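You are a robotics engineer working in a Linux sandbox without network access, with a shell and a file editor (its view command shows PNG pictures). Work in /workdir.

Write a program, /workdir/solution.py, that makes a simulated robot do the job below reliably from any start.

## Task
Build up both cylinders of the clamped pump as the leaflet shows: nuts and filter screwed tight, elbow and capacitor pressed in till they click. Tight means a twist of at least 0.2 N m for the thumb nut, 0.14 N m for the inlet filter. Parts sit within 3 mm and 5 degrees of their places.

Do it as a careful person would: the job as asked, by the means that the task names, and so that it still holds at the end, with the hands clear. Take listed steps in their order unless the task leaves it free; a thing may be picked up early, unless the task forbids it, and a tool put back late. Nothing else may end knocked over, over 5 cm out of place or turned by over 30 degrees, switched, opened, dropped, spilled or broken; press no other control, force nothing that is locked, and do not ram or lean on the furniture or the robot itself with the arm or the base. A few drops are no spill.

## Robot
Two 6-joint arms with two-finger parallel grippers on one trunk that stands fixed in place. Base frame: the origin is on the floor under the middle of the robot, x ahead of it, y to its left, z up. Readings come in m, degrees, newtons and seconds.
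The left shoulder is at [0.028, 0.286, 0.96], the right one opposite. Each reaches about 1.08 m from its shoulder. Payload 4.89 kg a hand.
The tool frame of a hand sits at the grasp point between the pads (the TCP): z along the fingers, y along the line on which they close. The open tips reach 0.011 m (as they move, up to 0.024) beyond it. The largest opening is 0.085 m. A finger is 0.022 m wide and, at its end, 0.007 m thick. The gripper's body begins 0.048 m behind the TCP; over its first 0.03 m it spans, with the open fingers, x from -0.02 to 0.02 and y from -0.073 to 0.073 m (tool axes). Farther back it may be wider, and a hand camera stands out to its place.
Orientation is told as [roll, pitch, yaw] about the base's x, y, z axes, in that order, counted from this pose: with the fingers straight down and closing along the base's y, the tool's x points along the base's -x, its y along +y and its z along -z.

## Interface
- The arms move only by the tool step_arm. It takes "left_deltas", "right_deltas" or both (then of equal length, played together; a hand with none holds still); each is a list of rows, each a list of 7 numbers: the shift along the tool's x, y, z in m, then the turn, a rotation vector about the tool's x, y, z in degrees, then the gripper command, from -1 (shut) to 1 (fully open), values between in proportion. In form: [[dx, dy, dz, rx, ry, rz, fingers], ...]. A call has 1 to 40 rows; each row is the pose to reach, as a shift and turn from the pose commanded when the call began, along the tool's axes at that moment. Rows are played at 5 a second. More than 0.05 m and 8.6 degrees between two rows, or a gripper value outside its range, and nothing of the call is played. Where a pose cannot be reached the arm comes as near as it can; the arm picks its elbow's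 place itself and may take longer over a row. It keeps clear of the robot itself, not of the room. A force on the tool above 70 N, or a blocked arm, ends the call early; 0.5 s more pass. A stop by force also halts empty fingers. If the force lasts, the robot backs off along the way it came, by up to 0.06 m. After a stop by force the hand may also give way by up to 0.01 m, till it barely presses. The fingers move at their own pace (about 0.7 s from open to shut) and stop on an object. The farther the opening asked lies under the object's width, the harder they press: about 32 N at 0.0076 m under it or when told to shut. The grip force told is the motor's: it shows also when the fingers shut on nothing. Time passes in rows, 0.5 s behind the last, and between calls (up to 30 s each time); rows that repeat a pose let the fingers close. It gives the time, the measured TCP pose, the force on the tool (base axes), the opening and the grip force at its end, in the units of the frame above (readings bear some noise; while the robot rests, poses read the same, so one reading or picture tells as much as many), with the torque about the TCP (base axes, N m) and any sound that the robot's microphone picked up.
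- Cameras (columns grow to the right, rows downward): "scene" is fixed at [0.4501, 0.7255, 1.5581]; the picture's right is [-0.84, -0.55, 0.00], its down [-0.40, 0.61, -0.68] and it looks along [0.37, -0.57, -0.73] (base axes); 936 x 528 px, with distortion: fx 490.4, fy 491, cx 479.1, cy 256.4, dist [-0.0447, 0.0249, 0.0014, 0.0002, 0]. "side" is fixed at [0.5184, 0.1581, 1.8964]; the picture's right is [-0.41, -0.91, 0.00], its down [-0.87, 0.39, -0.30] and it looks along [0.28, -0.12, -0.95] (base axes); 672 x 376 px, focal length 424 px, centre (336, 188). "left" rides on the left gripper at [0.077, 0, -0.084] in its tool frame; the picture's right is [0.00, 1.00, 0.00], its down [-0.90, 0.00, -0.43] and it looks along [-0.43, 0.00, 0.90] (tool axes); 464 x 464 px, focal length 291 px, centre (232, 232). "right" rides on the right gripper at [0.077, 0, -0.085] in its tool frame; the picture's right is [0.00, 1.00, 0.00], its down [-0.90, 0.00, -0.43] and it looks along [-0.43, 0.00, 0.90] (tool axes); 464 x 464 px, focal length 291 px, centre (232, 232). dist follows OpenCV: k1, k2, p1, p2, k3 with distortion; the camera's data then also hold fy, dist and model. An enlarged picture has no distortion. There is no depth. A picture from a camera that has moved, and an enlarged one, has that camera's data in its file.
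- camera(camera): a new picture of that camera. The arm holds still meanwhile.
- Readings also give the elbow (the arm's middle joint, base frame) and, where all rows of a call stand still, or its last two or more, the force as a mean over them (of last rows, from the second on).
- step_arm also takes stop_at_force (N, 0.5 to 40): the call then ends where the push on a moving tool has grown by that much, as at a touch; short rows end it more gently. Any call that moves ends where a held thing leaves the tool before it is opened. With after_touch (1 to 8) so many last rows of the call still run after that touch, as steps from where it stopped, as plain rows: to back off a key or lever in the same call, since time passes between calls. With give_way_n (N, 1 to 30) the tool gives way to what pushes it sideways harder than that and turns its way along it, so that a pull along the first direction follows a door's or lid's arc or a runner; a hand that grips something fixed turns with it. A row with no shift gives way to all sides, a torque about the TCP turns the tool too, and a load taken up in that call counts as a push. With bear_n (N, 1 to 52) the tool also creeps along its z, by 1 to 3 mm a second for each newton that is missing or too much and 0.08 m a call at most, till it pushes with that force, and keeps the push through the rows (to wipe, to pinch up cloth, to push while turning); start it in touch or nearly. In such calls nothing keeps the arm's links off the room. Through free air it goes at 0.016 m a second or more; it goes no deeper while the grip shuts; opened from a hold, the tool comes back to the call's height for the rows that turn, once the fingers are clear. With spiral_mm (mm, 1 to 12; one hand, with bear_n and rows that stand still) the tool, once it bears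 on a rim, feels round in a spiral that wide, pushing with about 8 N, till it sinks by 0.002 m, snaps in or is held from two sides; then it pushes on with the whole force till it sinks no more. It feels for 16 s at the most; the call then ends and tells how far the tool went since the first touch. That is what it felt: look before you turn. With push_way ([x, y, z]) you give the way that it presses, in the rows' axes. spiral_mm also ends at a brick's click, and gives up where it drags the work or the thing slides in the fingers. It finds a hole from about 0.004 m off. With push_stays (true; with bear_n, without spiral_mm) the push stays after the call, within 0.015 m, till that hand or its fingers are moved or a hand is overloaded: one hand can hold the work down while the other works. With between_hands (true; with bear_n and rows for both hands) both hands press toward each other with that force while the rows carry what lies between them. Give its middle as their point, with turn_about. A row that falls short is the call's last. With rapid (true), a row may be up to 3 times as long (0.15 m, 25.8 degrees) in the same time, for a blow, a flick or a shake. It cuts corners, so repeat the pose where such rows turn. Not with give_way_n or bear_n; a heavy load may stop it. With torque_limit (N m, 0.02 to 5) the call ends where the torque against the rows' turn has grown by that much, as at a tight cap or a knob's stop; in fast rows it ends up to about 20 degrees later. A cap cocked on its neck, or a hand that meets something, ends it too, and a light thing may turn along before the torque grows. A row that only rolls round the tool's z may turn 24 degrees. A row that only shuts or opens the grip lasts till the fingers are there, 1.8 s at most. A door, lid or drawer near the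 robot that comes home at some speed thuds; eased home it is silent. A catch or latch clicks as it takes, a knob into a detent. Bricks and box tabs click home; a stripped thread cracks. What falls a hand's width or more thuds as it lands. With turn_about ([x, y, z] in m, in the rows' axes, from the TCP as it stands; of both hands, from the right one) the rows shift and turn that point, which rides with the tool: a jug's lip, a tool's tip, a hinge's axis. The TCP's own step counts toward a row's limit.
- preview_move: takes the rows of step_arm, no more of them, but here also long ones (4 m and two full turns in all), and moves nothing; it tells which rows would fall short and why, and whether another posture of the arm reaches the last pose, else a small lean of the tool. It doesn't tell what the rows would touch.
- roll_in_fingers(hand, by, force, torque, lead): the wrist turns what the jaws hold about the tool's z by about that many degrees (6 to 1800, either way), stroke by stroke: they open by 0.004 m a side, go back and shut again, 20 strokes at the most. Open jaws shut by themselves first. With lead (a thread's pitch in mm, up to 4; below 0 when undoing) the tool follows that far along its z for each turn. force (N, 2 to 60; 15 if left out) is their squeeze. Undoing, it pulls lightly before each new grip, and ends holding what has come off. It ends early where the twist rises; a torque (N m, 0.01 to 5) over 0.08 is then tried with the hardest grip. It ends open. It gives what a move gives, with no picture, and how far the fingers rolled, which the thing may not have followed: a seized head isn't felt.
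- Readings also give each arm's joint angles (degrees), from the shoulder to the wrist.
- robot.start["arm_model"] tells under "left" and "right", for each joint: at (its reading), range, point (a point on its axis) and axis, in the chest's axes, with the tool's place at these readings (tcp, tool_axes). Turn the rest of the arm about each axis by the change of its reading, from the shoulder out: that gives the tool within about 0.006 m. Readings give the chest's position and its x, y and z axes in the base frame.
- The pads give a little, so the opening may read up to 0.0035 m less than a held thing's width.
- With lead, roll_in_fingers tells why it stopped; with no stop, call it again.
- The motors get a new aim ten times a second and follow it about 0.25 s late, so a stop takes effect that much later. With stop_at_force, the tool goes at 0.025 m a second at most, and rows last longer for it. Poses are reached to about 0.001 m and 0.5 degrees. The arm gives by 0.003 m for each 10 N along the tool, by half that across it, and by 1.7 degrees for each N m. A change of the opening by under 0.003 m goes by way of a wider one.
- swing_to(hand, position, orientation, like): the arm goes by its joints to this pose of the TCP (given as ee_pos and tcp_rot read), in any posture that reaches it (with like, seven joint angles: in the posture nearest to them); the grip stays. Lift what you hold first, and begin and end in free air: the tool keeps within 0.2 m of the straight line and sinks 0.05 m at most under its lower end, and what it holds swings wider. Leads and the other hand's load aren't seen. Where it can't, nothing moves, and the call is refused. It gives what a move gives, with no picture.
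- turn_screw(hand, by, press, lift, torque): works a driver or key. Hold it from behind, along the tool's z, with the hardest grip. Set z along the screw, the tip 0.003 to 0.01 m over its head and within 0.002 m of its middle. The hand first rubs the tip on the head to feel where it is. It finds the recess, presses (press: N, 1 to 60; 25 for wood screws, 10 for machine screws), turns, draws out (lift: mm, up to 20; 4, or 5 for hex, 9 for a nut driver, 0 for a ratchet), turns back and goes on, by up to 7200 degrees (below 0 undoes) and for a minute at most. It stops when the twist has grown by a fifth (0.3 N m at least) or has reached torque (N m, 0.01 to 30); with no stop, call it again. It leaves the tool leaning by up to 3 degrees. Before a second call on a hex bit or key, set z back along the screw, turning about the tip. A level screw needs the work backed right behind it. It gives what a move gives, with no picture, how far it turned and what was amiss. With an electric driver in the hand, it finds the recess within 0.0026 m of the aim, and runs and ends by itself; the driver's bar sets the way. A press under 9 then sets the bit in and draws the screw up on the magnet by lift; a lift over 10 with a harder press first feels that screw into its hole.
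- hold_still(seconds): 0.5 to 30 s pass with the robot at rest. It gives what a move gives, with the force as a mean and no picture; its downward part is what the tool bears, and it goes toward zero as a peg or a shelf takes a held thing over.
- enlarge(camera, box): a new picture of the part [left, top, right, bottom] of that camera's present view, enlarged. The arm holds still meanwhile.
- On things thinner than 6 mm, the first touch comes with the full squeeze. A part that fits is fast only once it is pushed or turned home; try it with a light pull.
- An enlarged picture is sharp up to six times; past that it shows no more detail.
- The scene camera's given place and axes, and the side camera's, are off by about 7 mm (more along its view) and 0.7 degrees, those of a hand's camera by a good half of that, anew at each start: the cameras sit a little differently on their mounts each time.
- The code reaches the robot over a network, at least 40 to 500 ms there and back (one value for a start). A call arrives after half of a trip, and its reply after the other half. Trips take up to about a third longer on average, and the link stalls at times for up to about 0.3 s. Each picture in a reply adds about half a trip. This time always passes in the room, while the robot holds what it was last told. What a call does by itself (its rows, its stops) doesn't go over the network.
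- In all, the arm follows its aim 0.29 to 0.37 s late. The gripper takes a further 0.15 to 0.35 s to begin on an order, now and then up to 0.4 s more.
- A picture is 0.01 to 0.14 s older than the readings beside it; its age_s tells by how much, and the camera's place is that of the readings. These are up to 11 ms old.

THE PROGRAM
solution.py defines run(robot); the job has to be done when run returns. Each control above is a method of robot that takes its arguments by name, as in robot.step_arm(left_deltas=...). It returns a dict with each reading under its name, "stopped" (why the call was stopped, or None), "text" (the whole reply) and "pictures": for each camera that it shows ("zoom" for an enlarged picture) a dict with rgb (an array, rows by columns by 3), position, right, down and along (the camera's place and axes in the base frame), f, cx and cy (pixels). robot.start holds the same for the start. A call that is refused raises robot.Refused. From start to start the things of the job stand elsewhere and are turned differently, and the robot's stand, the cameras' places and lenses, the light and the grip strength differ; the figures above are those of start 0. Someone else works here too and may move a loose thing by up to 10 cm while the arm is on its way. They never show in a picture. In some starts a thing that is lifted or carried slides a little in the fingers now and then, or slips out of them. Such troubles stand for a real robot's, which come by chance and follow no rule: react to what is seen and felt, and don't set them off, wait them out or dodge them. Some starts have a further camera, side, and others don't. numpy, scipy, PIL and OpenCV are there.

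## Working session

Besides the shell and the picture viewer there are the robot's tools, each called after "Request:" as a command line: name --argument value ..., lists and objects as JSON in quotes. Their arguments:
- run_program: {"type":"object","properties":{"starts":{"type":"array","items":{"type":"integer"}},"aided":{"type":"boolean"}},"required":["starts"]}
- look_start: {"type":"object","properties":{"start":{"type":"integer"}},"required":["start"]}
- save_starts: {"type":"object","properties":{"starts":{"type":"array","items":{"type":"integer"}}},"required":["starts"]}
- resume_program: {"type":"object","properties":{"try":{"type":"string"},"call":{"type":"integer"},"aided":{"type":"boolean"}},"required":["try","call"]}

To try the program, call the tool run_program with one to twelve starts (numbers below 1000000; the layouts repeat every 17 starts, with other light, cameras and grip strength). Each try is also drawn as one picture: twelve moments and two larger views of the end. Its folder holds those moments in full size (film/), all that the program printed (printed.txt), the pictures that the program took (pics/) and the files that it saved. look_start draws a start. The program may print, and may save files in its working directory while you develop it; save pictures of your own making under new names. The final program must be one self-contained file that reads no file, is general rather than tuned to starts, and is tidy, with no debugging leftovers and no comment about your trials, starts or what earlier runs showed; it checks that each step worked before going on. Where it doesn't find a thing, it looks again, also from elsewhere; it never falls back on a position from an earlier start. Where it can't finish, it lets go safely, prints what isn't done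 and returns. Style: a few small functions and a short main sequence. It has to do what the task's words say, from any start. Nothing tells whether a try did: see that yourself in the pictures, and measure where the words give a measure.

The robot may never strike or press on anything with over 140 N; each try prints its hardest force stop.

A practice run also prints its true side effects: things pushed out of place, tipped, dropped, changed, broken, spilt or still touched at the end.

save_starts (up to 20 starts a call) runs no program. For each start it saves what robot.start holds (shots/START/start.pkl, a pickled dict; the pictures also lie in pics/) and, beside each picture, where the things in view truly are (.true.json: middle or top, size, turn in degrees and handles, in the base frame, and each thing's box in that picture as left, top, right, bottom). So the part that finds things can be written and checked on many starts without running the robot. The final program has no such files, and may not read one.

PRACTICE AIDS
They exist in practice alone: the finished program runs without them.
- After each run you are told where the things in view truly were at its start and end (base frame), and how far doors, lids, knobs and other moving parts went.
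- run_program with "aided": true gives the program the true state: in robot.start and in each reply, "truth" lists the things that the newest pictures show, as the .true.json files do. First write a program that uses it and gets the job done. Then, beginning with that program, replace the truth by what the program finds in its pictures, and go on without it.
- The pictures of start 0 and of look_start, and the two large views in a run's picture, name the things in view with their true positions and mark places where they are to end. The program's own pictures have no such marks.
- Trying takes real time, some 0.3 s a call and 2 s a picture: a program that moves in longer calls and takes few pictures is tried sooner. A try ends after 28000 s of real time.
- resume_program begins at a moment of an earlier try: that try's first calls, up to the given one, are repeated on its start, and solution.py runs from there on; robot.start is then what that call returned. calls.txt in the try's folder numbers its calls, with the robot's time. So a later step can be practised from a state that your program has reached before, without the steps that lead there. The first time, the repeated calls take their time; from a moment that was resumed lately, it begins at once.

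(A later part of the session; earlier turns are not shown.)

View /workdir/tmp/v.png

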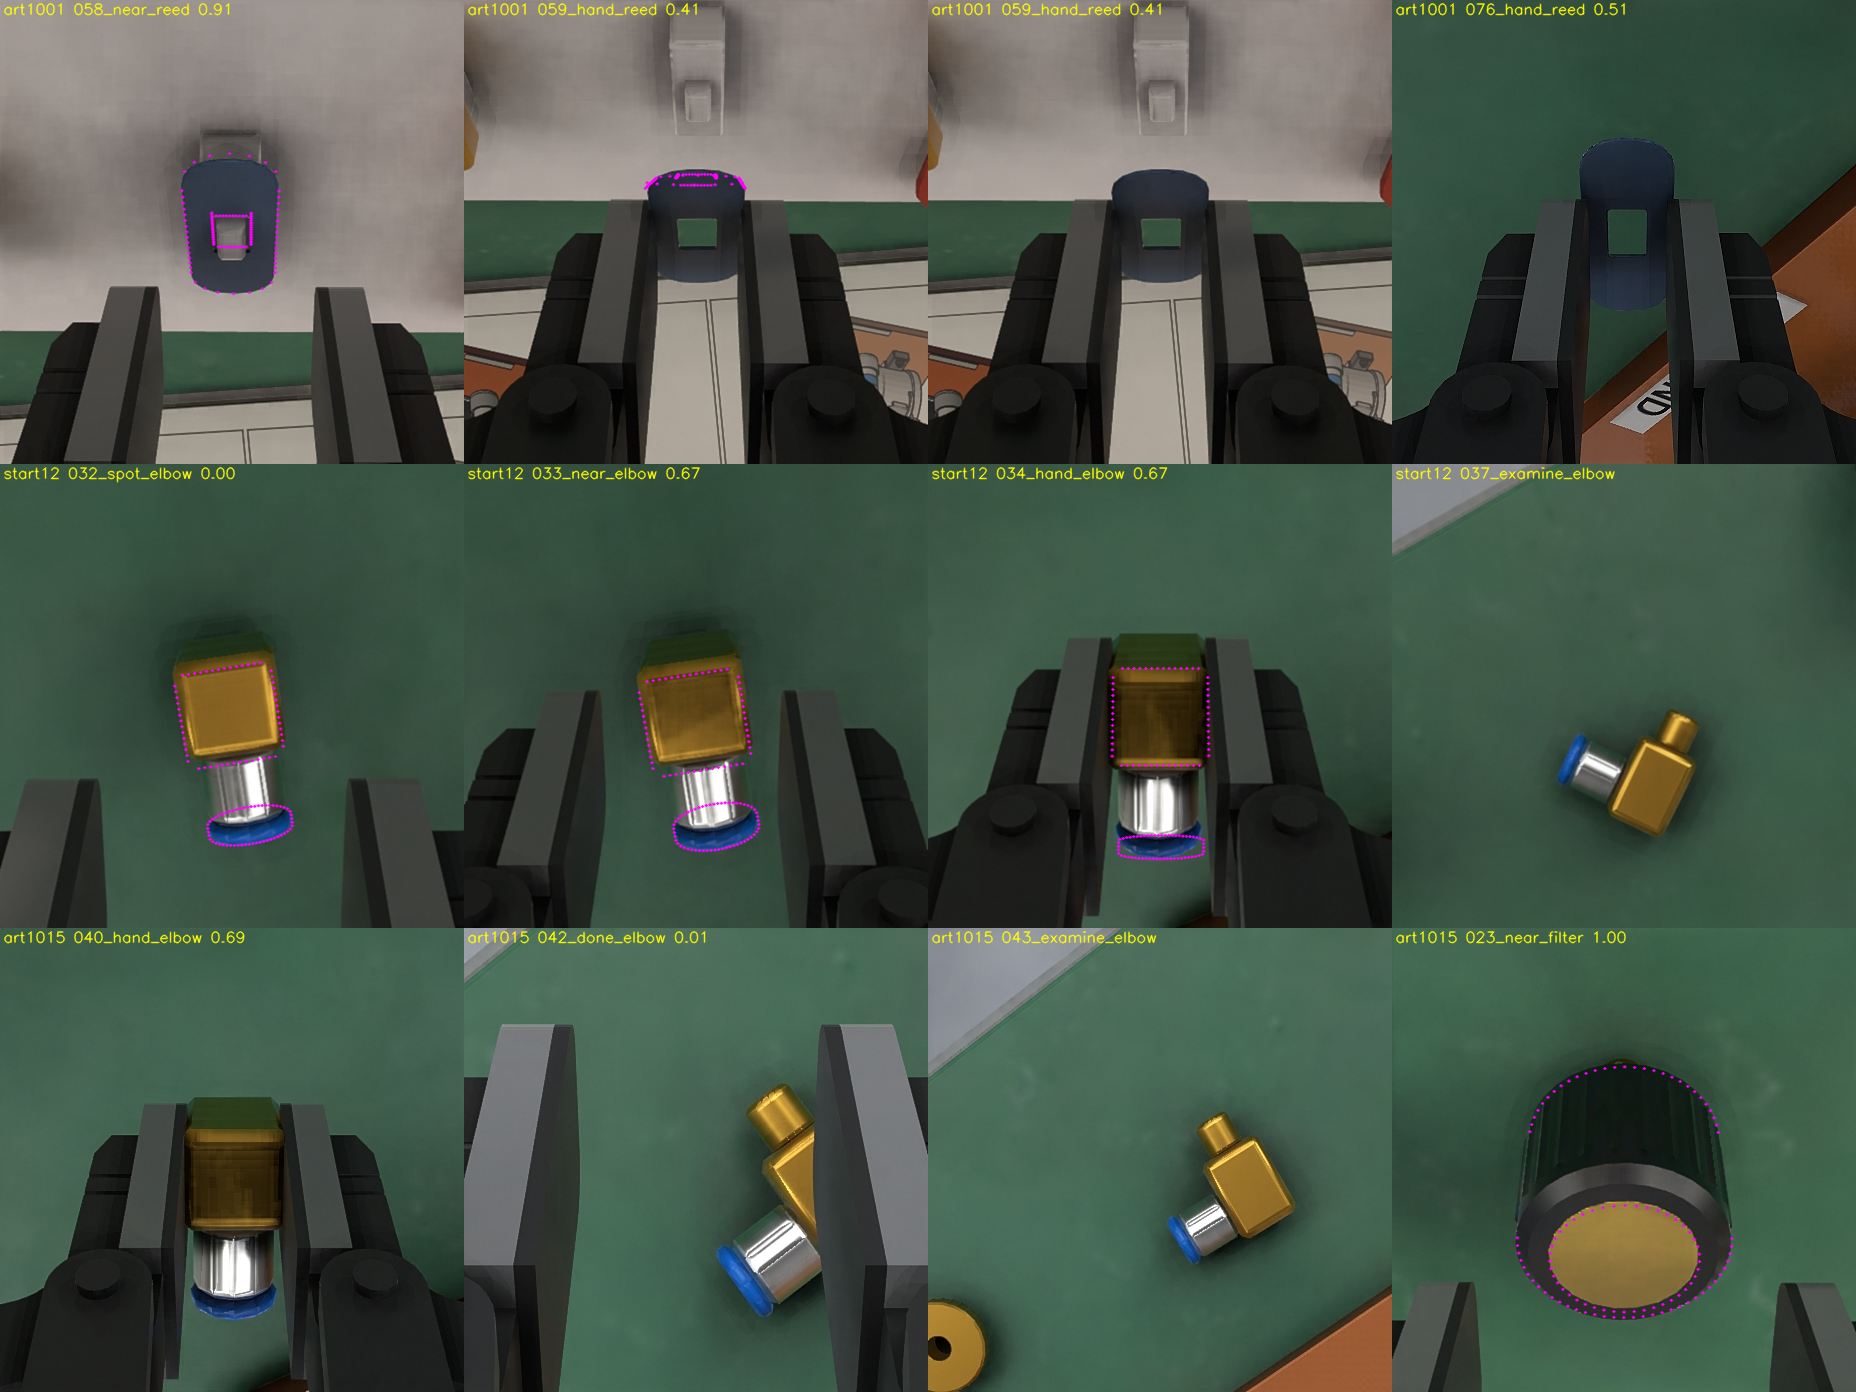

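```bash
cd /workdir && cp -r src old/src_021 && ls && wc -l src/* && cat build.sh && cat src/a_head.py src/b_shapes.py
```

```text
ba.py
base.py
build.sh
lg.py
m1.py
m2.py
meas.py
nt.sh
old
pics
rect.py
runs
sheet.py
shots
solution.py
src
start0
sub.py
t1.py
t10.py
t11.py
t12.py
t13.py
t14.py
t15.py
t16.py
t17.py
t18.py
t19.py
t2.py
t20.py
t21.py
t22.py
t23.py
t24.py
t25.py
t26.py
t27.py
t28.py
t29.py
t3.py
t4.py
t5.py
t6.py
t7.py
t8.py
t9.py
tmp
tr.sh
tv.py
vs.py
vw.py
   79 src/a_head.py
  232 src/b_shapes.py
  148 src/c_vision.py
  185 src/d_arm.py
  224 src/e_bench.py
  171 src/f_survey.py
  210 src/g_plan.py
  272 src/h_hands.py
   32 src/x_run.py
   56 src/z_dev.py
 1609 total
#!/bin/bash
# usage: build.sh [run step [until]]
cd /workdir
R=None; [ -n "$1" ] && [ "$1" != - ] && R="'$(ls /workdir/runs/$1/state_$(printf %02d $2)_*.pkl)'"
( cat src/[a-w]_*.py src/z_dev.py; echo "RESUME, UNTIL = $R, ${3:-None}"; cat src/x_run.py ) > solution.py
python -c "import ast;ast.parse(open('solution.py').read())" && wc -l solution.py && echo $R
"""Builds up both cylinders of the clamped pump, in the order of the leaflet.

Poses are 4x4 matrices and lengths are metres, but the drawings of the parts are in mm.
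A part's frame has its origin under its middle, z up, and x along the line on which it is gripped.
The pump's frame lies on the bench under its middle, with x to its back and y to its left.
"""
import re
from contextlib import suppress
from dataclasses import dataclass, replace
from functools import cache
from itertools import chain, product

import cv2
import numpy as np
from scipy import fft, ndimage
from scipy.optimize import least_squares
from scipy.spatial import ConvexHull, cKDTree
from scipy.spatial.distance import cdist
from scipy.spatial.transform import Rotation

MM = 0.001
UP = np.array([0.0, 0.0, 1.0])
DOWN = np.diag([-1.0, 1.0, -1.0, 1.0])       # the tool with its fingers straight down


# ---------------------------------------------------------------- poses

def pose(place=(0, 0, 0), turn=(0, 0, 0)):
    """A pose from a place and a rotation vector in degrees."""
    matrix = np.eye(4)
    matrix[:3, :3] = Rotation.from_rotvec(turn, degrees=True).as_matrix()
    matrix[:3, 3] = place
    return matrix


def spun(yaw):
    return pose(turn=(0, 0, yaw))


def raised(frame, height):
    return pose(UP * height) @ frame


def turned(frame, yaw):
    """The pose, turned about the vertical through its origin."""
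    return pose(frame[:3, 3]) @ spun(yaw) @ pose(-frame[:3, 3]) @ frame


def between(a, b):
    """The shift and the rotation vector (degrees) that lead from pose a to b, in a's axes."""
    step = np.linalg.solve(a, b)
    return np.r_[step[:3, 3], Rotation.from_matrix(step[:3, :3]).as_rotvec(degrees=True)]


def carry(frame, points):
    return np.asarray(points) @ frame[:3, :3].T + frame[:3, 3]


def unit(vectors):
    return vectors / (np.linalg.norm(vectors, axis=-1, keepdims=True) + 1e-12)


def yaw_of(frame):
    return np.degrees(np.arctan2(frame[1, 0], frame[0, 0]))


def tilt_of(frame):
    return np.degrees(np.arccos(np.clip(frame[2, 2], -1, 1)))


def wrapped(angle):
    return (angle + 180) % 360 - 180


def apart(a, b):
    """The level distance of two poses."""
    return np.linalg.norm(a[:2, 3] - b[:2, 3])


# ---------------------------------------------------------------- what the things look like

# A tint weighs red, green and blue so that the inside of an edge comes out higher than the outside.
LIGHT, DARK = (0.33, 0.34, 0.33), (-0.33, -0.34, -0.33)
RED, BLUE, BRASS = (1, -1, 0), (-1, 0, 1), (0.7, 0.3, -1)
NOT_GREEN = (0.75, -1.5, 0.75)
ANY = None      # any change of colour counts


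@dataclass
class Edge:
    """A visible edge: points with outward normals. With a wall under it, it shows the wall's foot
    on the near side; the wall of a hole (below 0) shows its foot on the far side."""
    points: np.ndarray
    normals: np.ndarray
    tint: tuple
    wall: float = 0.0

    def seen_from(self, eye):
        """Its points as they show from there, and the directions across them and the line of sight."""
        sight = self.points - eye
        wall_shows = self.wall * np.sum(sight * self.normals, axis=1) < 0
        across = unit(np.cross(np.cross(UP, self.normals), sight))
        across *= np.sign(np.sum(across * self.normals, axis=1, keepdims=True))
        return self.points - np.outer(wall_shows, abs(self.wall) * UP), across


@dataclass
class Silhouette:
    """The silhouette of a body made of convex pieces, each given by its corners."""
    pieces: list
    tint: tuple

    def seen_from(self, eye):
        ahead = unit(self.pieces[0].mean(axis=0) - eye)
        right = unit(np.cross(ahead, (0.36, 0.48, 0.8)))
        axes = np.c_[right, np.cross(ahead, right)]

        def flat(points):
            return (points - eye) @ axes / ((points - eye) @ ahead)[:, None]

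        hulls, found = [ConvexHull(flat(piece)) for piece in self.pieces], []
        count = (40 + 16 * len(hulls)) / sum(hull.area for hull in hulls)
        for piece, hull in zip(self.pieces, hulls):
            order = np.r_[hull.vertices, hull.vertices[0]]
            run = np.r_[0, np.cumsum(np.linalg.norm(np.diff(hull.points[order], axis=0), axis=1))]
            marks = np.arange(0.5 / count, run[-1], 1 / count)
            points = np.stack([np.interp(marks, run, axis) for axis in piece[order].T], axis=1)
            across = unit(np.cross(np.diff(piece[order], axis=0)[np.searchsorted(run, marks) - 1], points - eye))
            outside = np.ones(len(points), bool)
            for other in hulls:
                if other is not hull:
                    outside &= (flat(points + MM * across) @ other.equations[:, :2].T + other.equations[:, 2]).max(axis=1) > 0
            found.append((points[outside], across[outside]))
        return tuple(map(np.vstack, zip(*found)))


def ring(radius, z, tint, at=((0, 0),), **more):
    angles = np.linspace(0, 2 * np.pi, int(np.clip(4 * radius, 16, 64)), endpoint=False)
    normals = np.c_[np.cos(angles), np.sin(angles), 0 * angles]
    points = np.vstack([normals * radius + (x, y, z) for x, y in at])
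    return Edge(points * MM, np.tile(normals, (len(at), 1)), tint, **more)


def oblong(width, length, corner, z, tint, **more):
    """The outline of a rectangle with round corners."""
    core = np.array([width / 2 - corner, length / 2 - corner, 0])
    points, normals = [], []
    for quarter in range(4):
        arc = np.radians(90 * quarter + np.array([0, 22.5, 45, 67.5, 90]))
        arc = np.c_[np.cos(arc), np.sin(arc), 0 * arc]
        start = core * np.sign(arc[2])
        end = core * np.sign(np.cross(UP, arc[2]))
        count = int(np.ceil(64 * np.linalg.norm(end - start) / (2 * width + 2 * length)))
        side = [start + (end - start) * (k + 0.5) / count + corner * arc[4] for k in range(count)]
        bend = arc[1:4] if corner > 2 else arc[:0]
        points += list(start + corner * bend) + side
        normals += list(bend) + [arc[4]] * count
    return Edge((np.array(points) + z * UP) * MM, np.array(normals), tint, **more)


def drum(radius, low, high, at=(0, 0)):
    return np.vstack([ring(radius, z, ANY, at=(at,)).points for z in (low, high)])


def tube(radius, start, end, z):
    """A drum that lies along y."""
    return drum(radius, start, end, at=(0, z))[:, (0, 2, 1)]


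def slab(width, length, corner, low, high):
    return np.vstack([oblong(width, length, corner, z, ANY).points for z in (low, high)])


def stud_holes(z):
    return ring(3.35, z, DARK, at=((0, 34), (0, -34)))


def pipe_pieces():
    hoops = [carry(pose(np.array([0, 37.5, 20.25]) * MM, (-bend, 0, 0)), tube(5.75, 0, 0, 14)) for bend in (0, 30, 60, 90)]
    leg = [drum(*sizes, at=(0, 51.5)) for sizes in ((5.75, 14, 20.25), (7.3, 10, 14), (5, 0, 10))]
    end = [np.vstack(pair) for pair in zip(hoops, hoops[1:])] + leg
    return [tube(5.75, -37.5, 37.5, 34.25)] + end + [piece * (1, -1, 1) for piece in end]


@dataclass
class Grip:
    """Where fingers close on a part: its width there, and how high over its foot the tips stay (mm).
    `turn` takes the line of closing from the part's x to another way."""
    width: float
    tips: float
    y: float = 0.0
    turn: tuple = (0, 0, 0)
    cost: float = 0.0


@dataclass
class Kind:
    count: int
    size: tuple             # mm
    turns: int              # the turn after which it looks the same, 0 if it is round
    body: list              # its convex pieces
    grips: list
    top: list               # the edges that show from above,
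    side: list = ()         # from the side,
    below: list = ()        # and besides those from below
    lies: list = ()         # the turns from upright in which it may come to rest
    perch: float = 0.0      # how high over the bench it waits, in mm


UPRIGHT, OVER = (0, 0, 0), (180, 0, 0)
SIDE, OTHER_SIDE, EDGE, OTHER_EDGE = (90, 0, 0), (-90, 0, 0), (0, 90, 0), (0, -90, 0)
CAN = np.vstack([drum(15, 1, 53.5), drum(13.5, 0, 55)])
SLEEVE = [drum(25, 0, 34)]
PLATE = [slab(56, 86, 14, 0, 10), slab(5, 10, 1, 10, 19)]
KEEPER = [slab(14, 32, 4.5, 0, 6)]
HEAD = [slab(56, 86, 14, 0, 22), drum(9.5, 22, 26, at=(-14, 0))]
NUT = [drum(12.4, 3.3, 11.7), drum(7, 0, 3)]
ELBOW = [slab(16, 16, 2.1, 9, 30), drum(4.4, 0, 9), tube(7, 19.8, 21.8, 21)]
FILTER = [np.vstack([drum(16, 21, 44), drum(15, 20, 47)]), drum(7.6, 8, 20), drum(4.5, 0, 8)]
PIPE = pipe_pieces()
COLLAR = Silhouette(ELBOW[2:], BLUE)
PISTON_EDGES = [ring(3.8, 0, DARK), ring(21, -1, BRASS, wall=4 * MM), ring(18.6, -0.5, BLUE)]


def head_kind(boss):
    return Kind(1, (56, 86, 26), 360, HEAD, [Grip(56, 5)],
                top=[oblong(56, 86, 14, 22, NOT_GREEN, wall=22 * MM), ring(9.5, 26, boss, at=((-14, 0),), wall=4 * MM),
                     ring(5.4, 22, DARK, at=((14, 0),)), stud_holes(22)],
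                side=[Silhouette(HEAD, ANY)], below=[stud_holes(0)], lies=[OVER, SIDE, OTHER_SIDE])


KINDS = {
    "capacitor": Kind(
        1, (30, 30, 62), 0, [CAN], [Grip(30, 26), Grip(30, 38, cost=0.7)],
        top=[ring(13, 54.6, DARK), ring(15, 53.5, LIGHT)],
        side=[Silhouette([CAN], ANY), Silhouette([drum(15, 31, 47)], BLUE)], lies=[SIDE]),
    "sleeve": Kind(
        2, (50, 50, 34), 0, SLEEVE, [Grip(50, 8), Grip(50, 19, cost=0.7)],
        top=[ring(24.8, 33.7, (1.1, -1.2, 1.1)), ring(22, 33, DARK)], side=[Silhouette(SLEEVE, ANY)], lies=[SIDE]),
    "plate": Kind(
        2, (56, 86, 10), 180, PLATE, [Grip(56, 2.5)],
        top=[oblong(55.6, 85.6, 14, 10, LIGHT), stud_holes(10),
             ring(3.6, 10.4, DARK, at=((12.5, 0), (-12.5, 0), (0, 13.5), (0, -13.5)))],
        side=[Silhouette(PLATE, ANY)], below=[stud_holes(0)], lies=[OVER, SIDE]),
    "reed": Kind(
        2, (14, 40, 1), 180, [slab(14, 40, 6.9, 0, 1)], [Grip(14, -3.5)],
        top=[oblong(14, 40, 6.9, 1, BLUE, wall=MM), oblong(6, 11, 0.5, 1, BRASS, wall=-MM)], perch=21),
    "keeper": Kind(
        2, (14, 32, 7), 180, KEEPER, [Grip(14, 1), Grip(32, 1, turn=(0, 0, 90), cost=3)],
        top=[oblong(13.6, 31, 4.5, 5.5, BRASS), oblong(6.2, 11.2, 0.5, 6.5, BLUE)],
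        side=[Silhouette(KEEPER, BRASS)], lies=[EDGE], perch=21),
    "gasket": Kind(
        2, (56, 86, 2), 180, [slab(56, 86, 14, 0, 2)], [Grip(56, -3)],
        top=[oblong(56, 86, 14, 2, RED, wall=2 * MM), oblong(38, 48, 5, 2, (-1, 1, 0), wall=-2 * MM)], perch=21),
    "inlet head": head_kind(BLUE),
    "outlet head": head_kind(RED),
    "nut": Kind(
        4, (25, 25, 12), 0, NUT, [Grip(25, 3.5)],
        top=[ring(12.2, 11.8, BRASS), ring(3.3, 12, DARK)],
        side=[Silhouette(NUT, BRASS)], below=[ring(3.3, 0, DARK)], lies=[OVER, SIDE]),
    "elbow": Kind(
        1, (16, 45, 30), 360, ELBOW,
        [Grip(16, 13), Grip(16, 19, cost=0.5), Grip(30, 10.5, y=7, turn=(0, 0, 90), cost=1)],
        top=[oblong(15.2, 15.2, 1, 30, BRASS), COLLAR],
        side=[Silhouette(ELBOW[:2], BRASS), COLLAR], lies=[EDGE, OTHER_EDGE, SIDE, OVER]),
    "filter": Kind(
        1, (32, 32, 47), 0, FILTER, [Grip(32, 23)],
        top=[ring(11, 47.3, BRASS), ring(16, 44, DARK, wall=24 * MM)],
        side=[Silhouette(FILTER[:1], ANY), Silhouette(FILTER[1:], BRASS)], lies=[SIDE, OVER]),
    "pipe": Kind(
        1, (12, 118, 40), 180, PIPE, [Grip(11.5, 28.25, turn=(0, roll, 0)) for roll in range(-90, 91, 10)],
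        top=[Silhouette(PIPE, RED)], lies=[(0, 94, 0)]),
}


@dataclass
class Seat:
    """Where a part belongs on the pump (mm and degrees), how high over that it first meets
    something on its way down, and how it is made fast."""
    name: str
    x: float
    y: float
    z: float
    yaw: float
    entry: float
    click: bool = False
    twist: float = 0.0
    pitch: float = 0.0

    @property
    def frame(self):
        return pose(np.array([self.x, self.y, self.z]) * MM) @ spun(self.yaw)


LEFT, RIGHT = 65.5, -65.5
LEAFLET = [
    Seat("capacitor", -68, 0, 55, 0, 18, click=True),
    *(Seat("sleeve", 0, y, 122, 0, 29) for y in (LEFT, RIGHT)),
    *(Seat("plate", 0, y, 156, 90, 41) for y in (LEFT, RIGHT)),
    *(Seat("reed", 0, y, 166, 90, 9) for y in (LEFT, RIGHT)),
    *(Seat("keeper", 0, y, 167, 90, 8) for y in (LEFT, RIGHT)),
    *(Seat("gasket", 0, y, 166, 90, 31) for y in (LEFT, RIGHT)),
    Seat("inlet head", 0, LEFT, 168, -90, 29),
    Seat("outlet head", 0, RIGHT, 168, 90, 29),
    *(Seat("nut", x, y, 190, 0, 7, twist=0.2, pitch=1) for y in (LEFT, RIGHT) for x in (34, -34)),
    Seat("elbow", 0, RIGHT - 14, 185, 180, 9, click=True),
    Seat("filter", 0, LEFT + 14, 185, 0, 9, twist=0.14, pitch=1.5),
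    Seat("pipe", 0, 0, 180, 0, 10),
]
```

```bash
cd /workdir && cat src/c_vision.py src/d_arm.py
```

```text
# ---------------------------------------------------------------- seeing

class View:
    """A picture with its camera's pose (axes: right, down, along)."""

    def __init__(self, picture, camera):
        self.camera, self.focal = camera, picture["f"]
        self.middle = np.array([picture["cx"], picture["cy"]]) - 0.5
        self.rgb = picture["rgb"]
        self.smooth = cv2.GaussianBlur(self.rgb.astype(np.float32), (0, 0), 0.6)

    def pixels(self, points):
        local = carry(np.linalg.inv(self.camera), points)
        return self.middle + self.focal * local[..., :2] / np.maximum(local[..., 2:], 1e-6)

    def shows(self, points):
        pixels = self.pixels(points)
        return np.all((pixels > 2) & (pixels < np.array(self.rgb.shape[1::-1]) - 3), axis=-1)

    def grain(self, point):
        """The size of a pixel at this point."""
        return (point - self.camera[:3, 3]) @ self.camera[:3, 2] / self.focal

    def colours(self, points, blur=0.0):
        image = cv2.GaussianBlur(self.smooth, (0, 0), blur) if blur else self.smooth
        return cv2.remap(image, self.pixels(points).astype(np.float32), None, cv2.INTER_LINEAR,
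                         borderMode=cv2.BORDER_REPLICATE)

    def cast(self, points, z):
        """Where the rays through these points meet the height z."""
        eye = self.camera[:3, 3]
        return eye + (points - eye) * (z - eye[2]) / (points[..., 2:] - eye[2])


def camera_of(picture):
    frame = pose(picture["position"])
    frame[:3, :3] = Rotation.from_matrix(np.c_[picture["right"], picture["down"], picture["along"]]).as_matrix()
    return frame


def outline(view, edge, frame):
    points, across = edge.seen_from(np.linalg.solve(frame, view.camera)[:3, 3])
    return carry(frame, points), across @ frame[:3, :3].T


def edges_of(name, frame, view):
    """The edges that a part shows in a view."""
    kind, facing = KINDS[name], unit(np.linalg.solve(frame, view.camera)[:3, 3])[2]
    if facing > 0.45 or not kind.side:
        return kind.top
    return [*kind.side, *kind.below] if facing < -0.6 else kind.side


def find_edge(view, edge, frame, reach):
    """Looks across an edge for the step in its tint. Gives the points, the directions,
    how far out the step lies, and how clear it is (0 to 1)."""
    points, across = outline(view, edge, frame)
    step = max(view.grain(frame[:3, 3]) / 2, reach / 20)
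    count = int(np.ceil(reach / step)) + 3
    offsets = np.arange(-count, count + 1) * step
    colours = view.colours(points[:, None] + across[:, None] * offsets[:, None])
    colours /= colours.mean(axis=(1, 2), keepdims=True) + 20
    change = colours[:, :-4] + colours[:, 1:-3] - colours[:, 3:-1] - colours[:, 4:]
    slope = np.sqrt(np.mean(change ** 2, axis=2)) if edge.tint is ANY else change @ np.array(edge.tint)
    offsets = offsets[2:-2]
    peak = (slope[:, 1:-1] >= slope[:, :-2]) & (slope[:, 1:-1] > slope[:, 2:])
    best = 1 + np.argmax(peak * slope[:, 1:-1] / (1 + (offsets[1:-1] / reach) ** 2), axis=1)
    rows = np.arange(len(points))
    before, at, after = (slope[rows, best + k] for k in (-1, 0, 1))
    shift = offsets[best] + step * np.clip((after - before) / (2 * (2 * at - before - after) + 1e-9), -0.5, 0.5)
    clear = np.clip((at - 0.04) / 0.1, 0, 1) * peak[rows, best - 1] * view.shows(points)
    return points, across, shift, clear


def shares(sights, frame, within):
    """For pairs of a view and an edge, the share of the edge that is seen where it belongs."""
    found = [find_edge(view, edge, frame, 2 * within) for view, edge in sights]
    return np.array([np.mean(clear * (abs(shift) < within)) for _, _, shift, clear in found])


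def fit(sights, start, play, reach, axes=np.eye(4), fine=0.4 * MM):
    """Fits a thing's pose to pairs of a view and an edge. `play` tells how far it may lie from the start,
    as three lengths and three angles in these axes. Gives the pose and the share of each edge that is seen."""
    frame, fine = start, max(fine, 1.2 * sights[0][0].grain(start[:3, 3]))
    turn = np.kron(np.eye(2), axes[:3, :3].T @ start[:3, :3]) / np.array(play)[:, None]
    stiffness = turn.T @ turn
    for span in np.r_[np.geomspace(max(reach, fine), fine, 6), fine]:
        found = [find_edge(view, edge, frame, span) for view, edge in sights]
        points, across, shift, clear = map(np.concatenate, zip(*found))
        local, normal = carry(np.linalg.inv(frame), points), across @ frame[:3, :3]
        slopes = np.c_[normal, np.radians(np.cross(local, normal))]
        change, pull = np.zeros(6), stiffness @ between(start, frame)
        for _ in range(4):
            weights = clear / (1 + ((shift - slopes @ change) / (0.3 * span)) ** 2) / span ** 2
            change = np.linalg.solve(slopes.T @ (slopes * weights[:, None]) + stiffness, slopes.T @ (weights * shift) - pull)
        frame = frame @ pose(change[:3], change[3:])
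    return frame, shares(sights, frame, fine)


def grade(seen):
    return (seen.mean() + seen.min()) / 2


def slope_field(image, shade, tint):
    """The directions in which a tint falls off, as complex numbers; with any change of colour, their squares."""
    rows, columns = np.gradient(image if tint is ANY else image @ np.float32(tint)[:, None], axis=(0, 1))
    power = 2 if tint is ANY else 1
    field = np.mean((-columns - 1j * rows) ** power, axis=2)
    strength = abs(field) ** (1 / power) / shade
    return field / (abs(field) + 1e-9) * strength / (strength + 0.05), power


def search(view, edges, frame, half, turns, most):
    """Slides a thing's edges over a level square round this pose of it, and turns them about the vertical.
    Gives the likeliest places as (score, pose), and the size of the steps."""
    shape = [outline(view, edge, frame)[0] for edge in edges]
    centre, top = frame[:3, 3], np.median(shape[0][:, 2])
    size = np.linalg.norm(np.vstack(shape)[:, :2] - centre[:2], axis=1).max()
    cell = max(size / 14, half / 125, 1 * MM)
    count = fft.next_fast_len(int(2 * half / cell))
    ticks = (np.arange(count) - count // 2) * cell
    grid = np.stack(np.meshgrid(centre[0] + ticks, centre[1] + ticks, top), axis=-1)[:, :, 0]
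    image = view.colours(grid, blur=0.55 * cell / view.grain(centre))
    shade = (cv2.blur(image.mean(axis=2), (5, 5)) + 20) / np.maximum(view.shows(grid), 1e-3)
    fields, powers = zip(*(slope_field(image, shade, edge.tint) for edge in edges))
    spectra = fft.fft2(np.complex64(fields))
    poses = [turned(frame, yaw) for yaw in (np.arange(0, turns, np.degrees(1.6 * cell / size)) if turns else [0])]
    scores = []
    for trial in poses:
        kernels = np.zeros_like(spectra)
        for kernel, edge, power in zip(kernels, edges, powers):
            points, across = outline(view, edge, trial)
            points, beyond = view.cast(points, top), view.cast(points + MM * across, top)
            cells = np.round((centre - points)[:, :2] / cell).astype(int) % count
            np.add.at(kernel, (cells[:, 1], cells[:, 0]), (unit(beyond - points) @ (1, -1j, 0)) ** power / len(points))
        scores.append(fft.ifft2((fft.fft2(kernels) * spectra).mean(axis=0)).real)
    best, turn = np.max(scores, axis=0), np.argmax(scores, axis=0)
    rows, columns = np.nonzero((best == ndimage.maximum_filter(best, 9)) & (best > 0.15))
    order = np.argsort(-best[rows, columns])[:most]
    return [(best[r, c], pose((ticks[c], ticks[r], 0)) @ poses[turn[r, c]]) for r, c in zip(rows[order], columns[order])], cell


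def sightings(view, edges, frame, half, turns, most, rise=0.1 * MM):
    """The things with these edges that rest as in this pose and near it, as (grade, pose), the best first."""
    starts, cell = search(view, edges[:2], frame, half, turns, most)
    play = (0.01, 0.01, rise, 0.01, 0.01, 10)
    fits = [fit([(view, edge) for edge in edges], start, play, 2 * cell) for _, start in starts]
    return sorted(((grade(seen), frame) for frame, seen in fits), key=lambda found: -found[0])
# ---------------------------------------------------------------- the arms

class Trouble(Exception):
    """A step did not work out."""


WRIST, WRIST_LINK, ARM_OFFSET, STRETCH = 0.242, 0.1, 0.134, 0.806
WIDEST = 0.085
SIGHT = np.array([0.0, -np.sin(np.radians(15)), np.cos(np.radians(15))])    # clear of the fingers in the picture


def tip_reach(opening):
    """How far the finger tips reach beyond the TCP."""
    return 0.024 - 0.058 + np.sqrt(0.058 ** 2 - (opening / 2 - 0.0055) ** 2)


@cache
def hand_balls(opening):
    """The fingers, and the rest of the hand, as balls in the tool's frame."""
    tip, side = tip_reach(opening) / MM, opening / 2 / MM
    fingers = [(x, way * (side + 3.5), tip - back, 4) for way in (-1, 1) for x in (-7.5, 0, 7.5) for back in range(4, 37, 8)]
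    links = np.linspace((0, side + 12, tip - 47, 15), (0, side / 4 + 37, -68, 21), 3)
    body = [(0, 0, -68, 22), (0, 0, -135, 39), (0, 0, -165, 42), (0, 0, -195, 42), (80, 0, -94, 21), (50, 0, -108, 12)]
    body += [(26 * np.cos(angle), 26 * np.sin(angle), -108, 13) for angle in np.radians(range(0, 360, 30))]
    body += [(-49, y, z, 7) for y in (-12, 0, 12) for z in (-84, -97, -110)]
    return np.array(fingers) * MM, np.vstack([links, links * (1, -1, 1, 1), body]) * MM


def lean_and_spin(tool):
    """Splits a tool's orientation into its lean from straight down and its turn about the vertical."""
    axis = np.cross(-UP, tool[:3, 2])
    lean = unit(axis) * np.degrees(np.arctan2(np.linalg.norm(axis), -tool[2, 2]))
    return lean, yaw_of(pose(turn=-lean) @ tool @ DOWN)


class Arm:
    def __init__(self, robot, name):
        self.robot, self.name = robot, name
        self.side = 1 if name == "left" else -1
        self.base = np.add(robot.start["chest position"], robot.start["arm_model"][name]["point"][0])
        self.sounds = []
        self.read(robot.start)
        self.aim = self.now
        self.opening = WIDEST
        picture = robot.start["pictures"][name]
        self.mount = np.linalg.solve(self.now, camera_of(picture))
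        self.focal, self.size = picture["f"], picture["rgb"].shape[0]

    def read(self, reply):
        self.reply = reply
        self.sounds += re.findall(r"\w+", " ".join(re.findall(r"heard: (.*)", reply["text"])))
        self.now = pose(reply[self.name + "_ee_pos"])
        self.now[:3, :3] = Rotation.from_euler("xyz", reply[self.name + "_tcp_rot"], degrees=True).as_matrix()
        self.now = self.now @ DOWN
        self.gap = reply[self.name + "_finger_gap"]
        self.force = np.array(reply.get(self.name + "_mean force", reply[self.name + "_wrist_force"]))

    def joints(self, tool):
        """For a tool pose: the arm's pan, its sideways axis, and the two middles of its wrist."""
        wrist = tool[:3, 3] - WRIST * tool[:3, 2]
        x, y, _ = wrist - self.base
        pan = np.arctan2(y, x) + self.side * np.arcsin(min(1.0, ARM_OFFSET / np.hypot(x, y)))
        sideways = np.array([-np.sin(pan), np.cos(pan), 0.0])
        return np.degrees(pan), sideways, wrist, wrist - WRIST_LINK * unit(np.cross(tool[:3, 2], sideways))

    def overreach(self, tool):
        _, sideways, _, inner = self.joints(tool)
        return np.linalg.norm(inner + self.side * ARM_OFFSET * sideways - self.base) - STRETCH

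    def roll(self, tool):
        """The angle of the last joint."""
        _, _, wrist, inner = self.joints(tool)
        link = unit(wrist - inner)
        return np.degrees(np.arctan2(-tool[:3, 1] @ link, tool[:3, 1] @ np.cross(link, tool[:3, 2])))

    def reaches(self, tool):
        return self.overreach(tool) < 0 and abs(self.roll(tool)) < 172

    def drawn_in(self, tool):
        """The pose, drawn toward the shoulder as far as it has to be."""
        while self.overreach(tool) > 0:
            tool = pose(unit((self.base - tool[:3, 3]) * (1, 1, 0)) * 0.005) @ tool
        return tool

    def balls(self, tool, opening):
        """The fingers, and the rest of the arm, as balls: rows of a middle and a radius."""
        _, sideways, wrist, inner = self.joints(tool)
        joint = inner + self.side * ARM_OFFSET * sideways
        forearm = [joint + unit(self.base - joint) * way for way in np.arange(0.04, 0.25, 0.04)]
        links = np.vstack([np.linspace(wrist, 1.2 * inner - 0.2 * wrist, 5), np.linspace(inner, 1.15 * joint - 0.15 * inner, 6), forearm])
        fingers, body = (np.c_[carry(tool, balls[:, :3]), balls[:, 3]] for balls in hand_balls(opening))
        return fingers, np.vstack([body, np.c_[links, np.full(len(links), 0.044)]])

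    def path(self, start, goal, stride):
        """Poses on the straight way, turning the way that the last joint allows."""
        ends = []
        for tool in (start, goal):
            lean, spin = lean_and_spin(tool)
            about = self.joints(tool)[0] + self.roll(tool)
            ends.append(np.r_[tool[:3, 3], lean, about + wrapped(spin - about)])
        change = ends[1] - ends[0]
        turn = np.linalg.norm(change[3:6]) + abs(change[6])
        count = int(max(np.linalg.norm(change[:3]) / stride, turn / 8)) + 1
        return [pose(at[:3], at[3:6]) @ spun(at[6]) @ DOWN for at in np.linspace(*ends, count + 1)[1:]]

    def play(self, poses, **options):
        """Plays poses as rows. Gives why the robot stopped, or None."""
        for first in range(0, len(poses), 21):
            batch, start = poses[first:first + 21], self.aim
            fingers = 2 * self.opening / WIDEST - 1
            rows = [[*between(start, tool).tolist(), fingers] for tool in batch]
            self.read(self.robot.step_arm(**{self.name + "_deltas": rows}, **options))
            self.aim = self.commanded(start, batch[-1], options)
            if self.reply["stopped"]:
                return self.reply["stopped"]
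        return None

    def commanded(self, start, goal, options):
        """The commanded pose after a call: the rows of the next one count from there."""
        way, miss = (goal - start)[:3, 3], between(goal, self.now)
        if self.reply["stopped"] and "stop_at_force" in options:
            return pose(unit(way) * ((self.now - goal)[:3, 3] @ unit(way))) @ goal
        if self.reply["stopped"] or "bear_n" in options or np.linalg.norm(miss[:3]) > 0.005:
            return self.now
        return goal @ pose(0.25 * miss[:3], 0.5 * miss[3:]) if np.linalg.norm(way) > 0.05 else goal

    def move(self, *goals, stride=0.045, **options):
        poses = []
        for start, goal in zip((self.aim,) + goals, goals):
            poses += self.path(start, goal, stride)
        return self.play(poses, **options)

    def go(self, *goals, stride=0.045):
        """A move through free air."""
        for way in (goals, goals[-1:]):
            stopped = self.move(*way, stride=stride)
            if stopped:
                break
            if np.linalg.norm(between(goals[-1], self.now)[:3]) < 0.005:
                return
            note("not arrived", between(goals[-1], self.now))
        raise Trouble(f"the {self.name} arm did not arrive ({stopped})")

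    def settle(self, goal, within):
        """A short move through free air, made again till the tool stands truly over the goal."""
        for _ in range(5):
            if self.move(goal, stride=0.01):
                raise Trouble(f"the {self.name} arm was stopped ({self.reply['stopped']})")
            miss = (self.now - goal)[:3, 3]
            self.aim = pose(miss) @ goal
            if np.linalg.norm(miss * (1, 1, 0.5)) < within:
                break

    def grip(self, opening):
        self.opening = min(opening, WIDEST)
        return self.play([self.aim])

    def twist(self, **given):
        """Turns what the fingers hold, stroke by stroke. Gives how many turns they made."""
        self.read(self.robot.roll_in_fingers(hand=self.name, **given))
        self.aim, self.opening = self.now, self.gap
        return abs(float(re.search(r"fingers rolled: (-?[\d.]+)", self.reply["text"])[1])) / 360

    def look(self, point, half):
        """An enlarged view of the place within `half` of a point."""
        camera = self.now @ self.mount
        x, y, depth = carry(np.linalg.inv(camera), point)
        reach = float(np.clip(self.focal * half / depth, self.size / 12, self.size / 2 - 1))
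        middle = np.clip(self.size / 2 + self.focal * np.array([x, y]) / depth, reach, self.size - reach)
        box = np.r_[middle - reach, middle + reach].tolist()
        return View(self.robot.enlarge(camera=self.name, box=box)["pictures"]["zoom"], camera)

    def sight(self, point, slant, bearing=0):
        """A line of sight to a point. At a bearing of 0 it slants away from the shoulder."""
        outward = carry(spun(bearing), unit((point - self.base) * (1, 1, 0)))
        return outward * np.sin(np.radians(slant)) - UP * np.cos(np.radians(slant))

    def facing(self, point, sight, distance, spin):
        """The tool pose from which the camera sees a point along this line."""
        x, y, _ = point - self.base
        tool = spun(np.degrees(np.arctan2(y, x)) + spin) @ DOWN
        tool[:3, :3] = Rotation.align_vectors(sight, (tool @ self.mount)[:3, :3] @ SIGHT)[0].as_matrix() @ tool[:3, :3]
        return pose(point - distance * sight - (tool @ self.mount)[:3, 3]) @ tool
```

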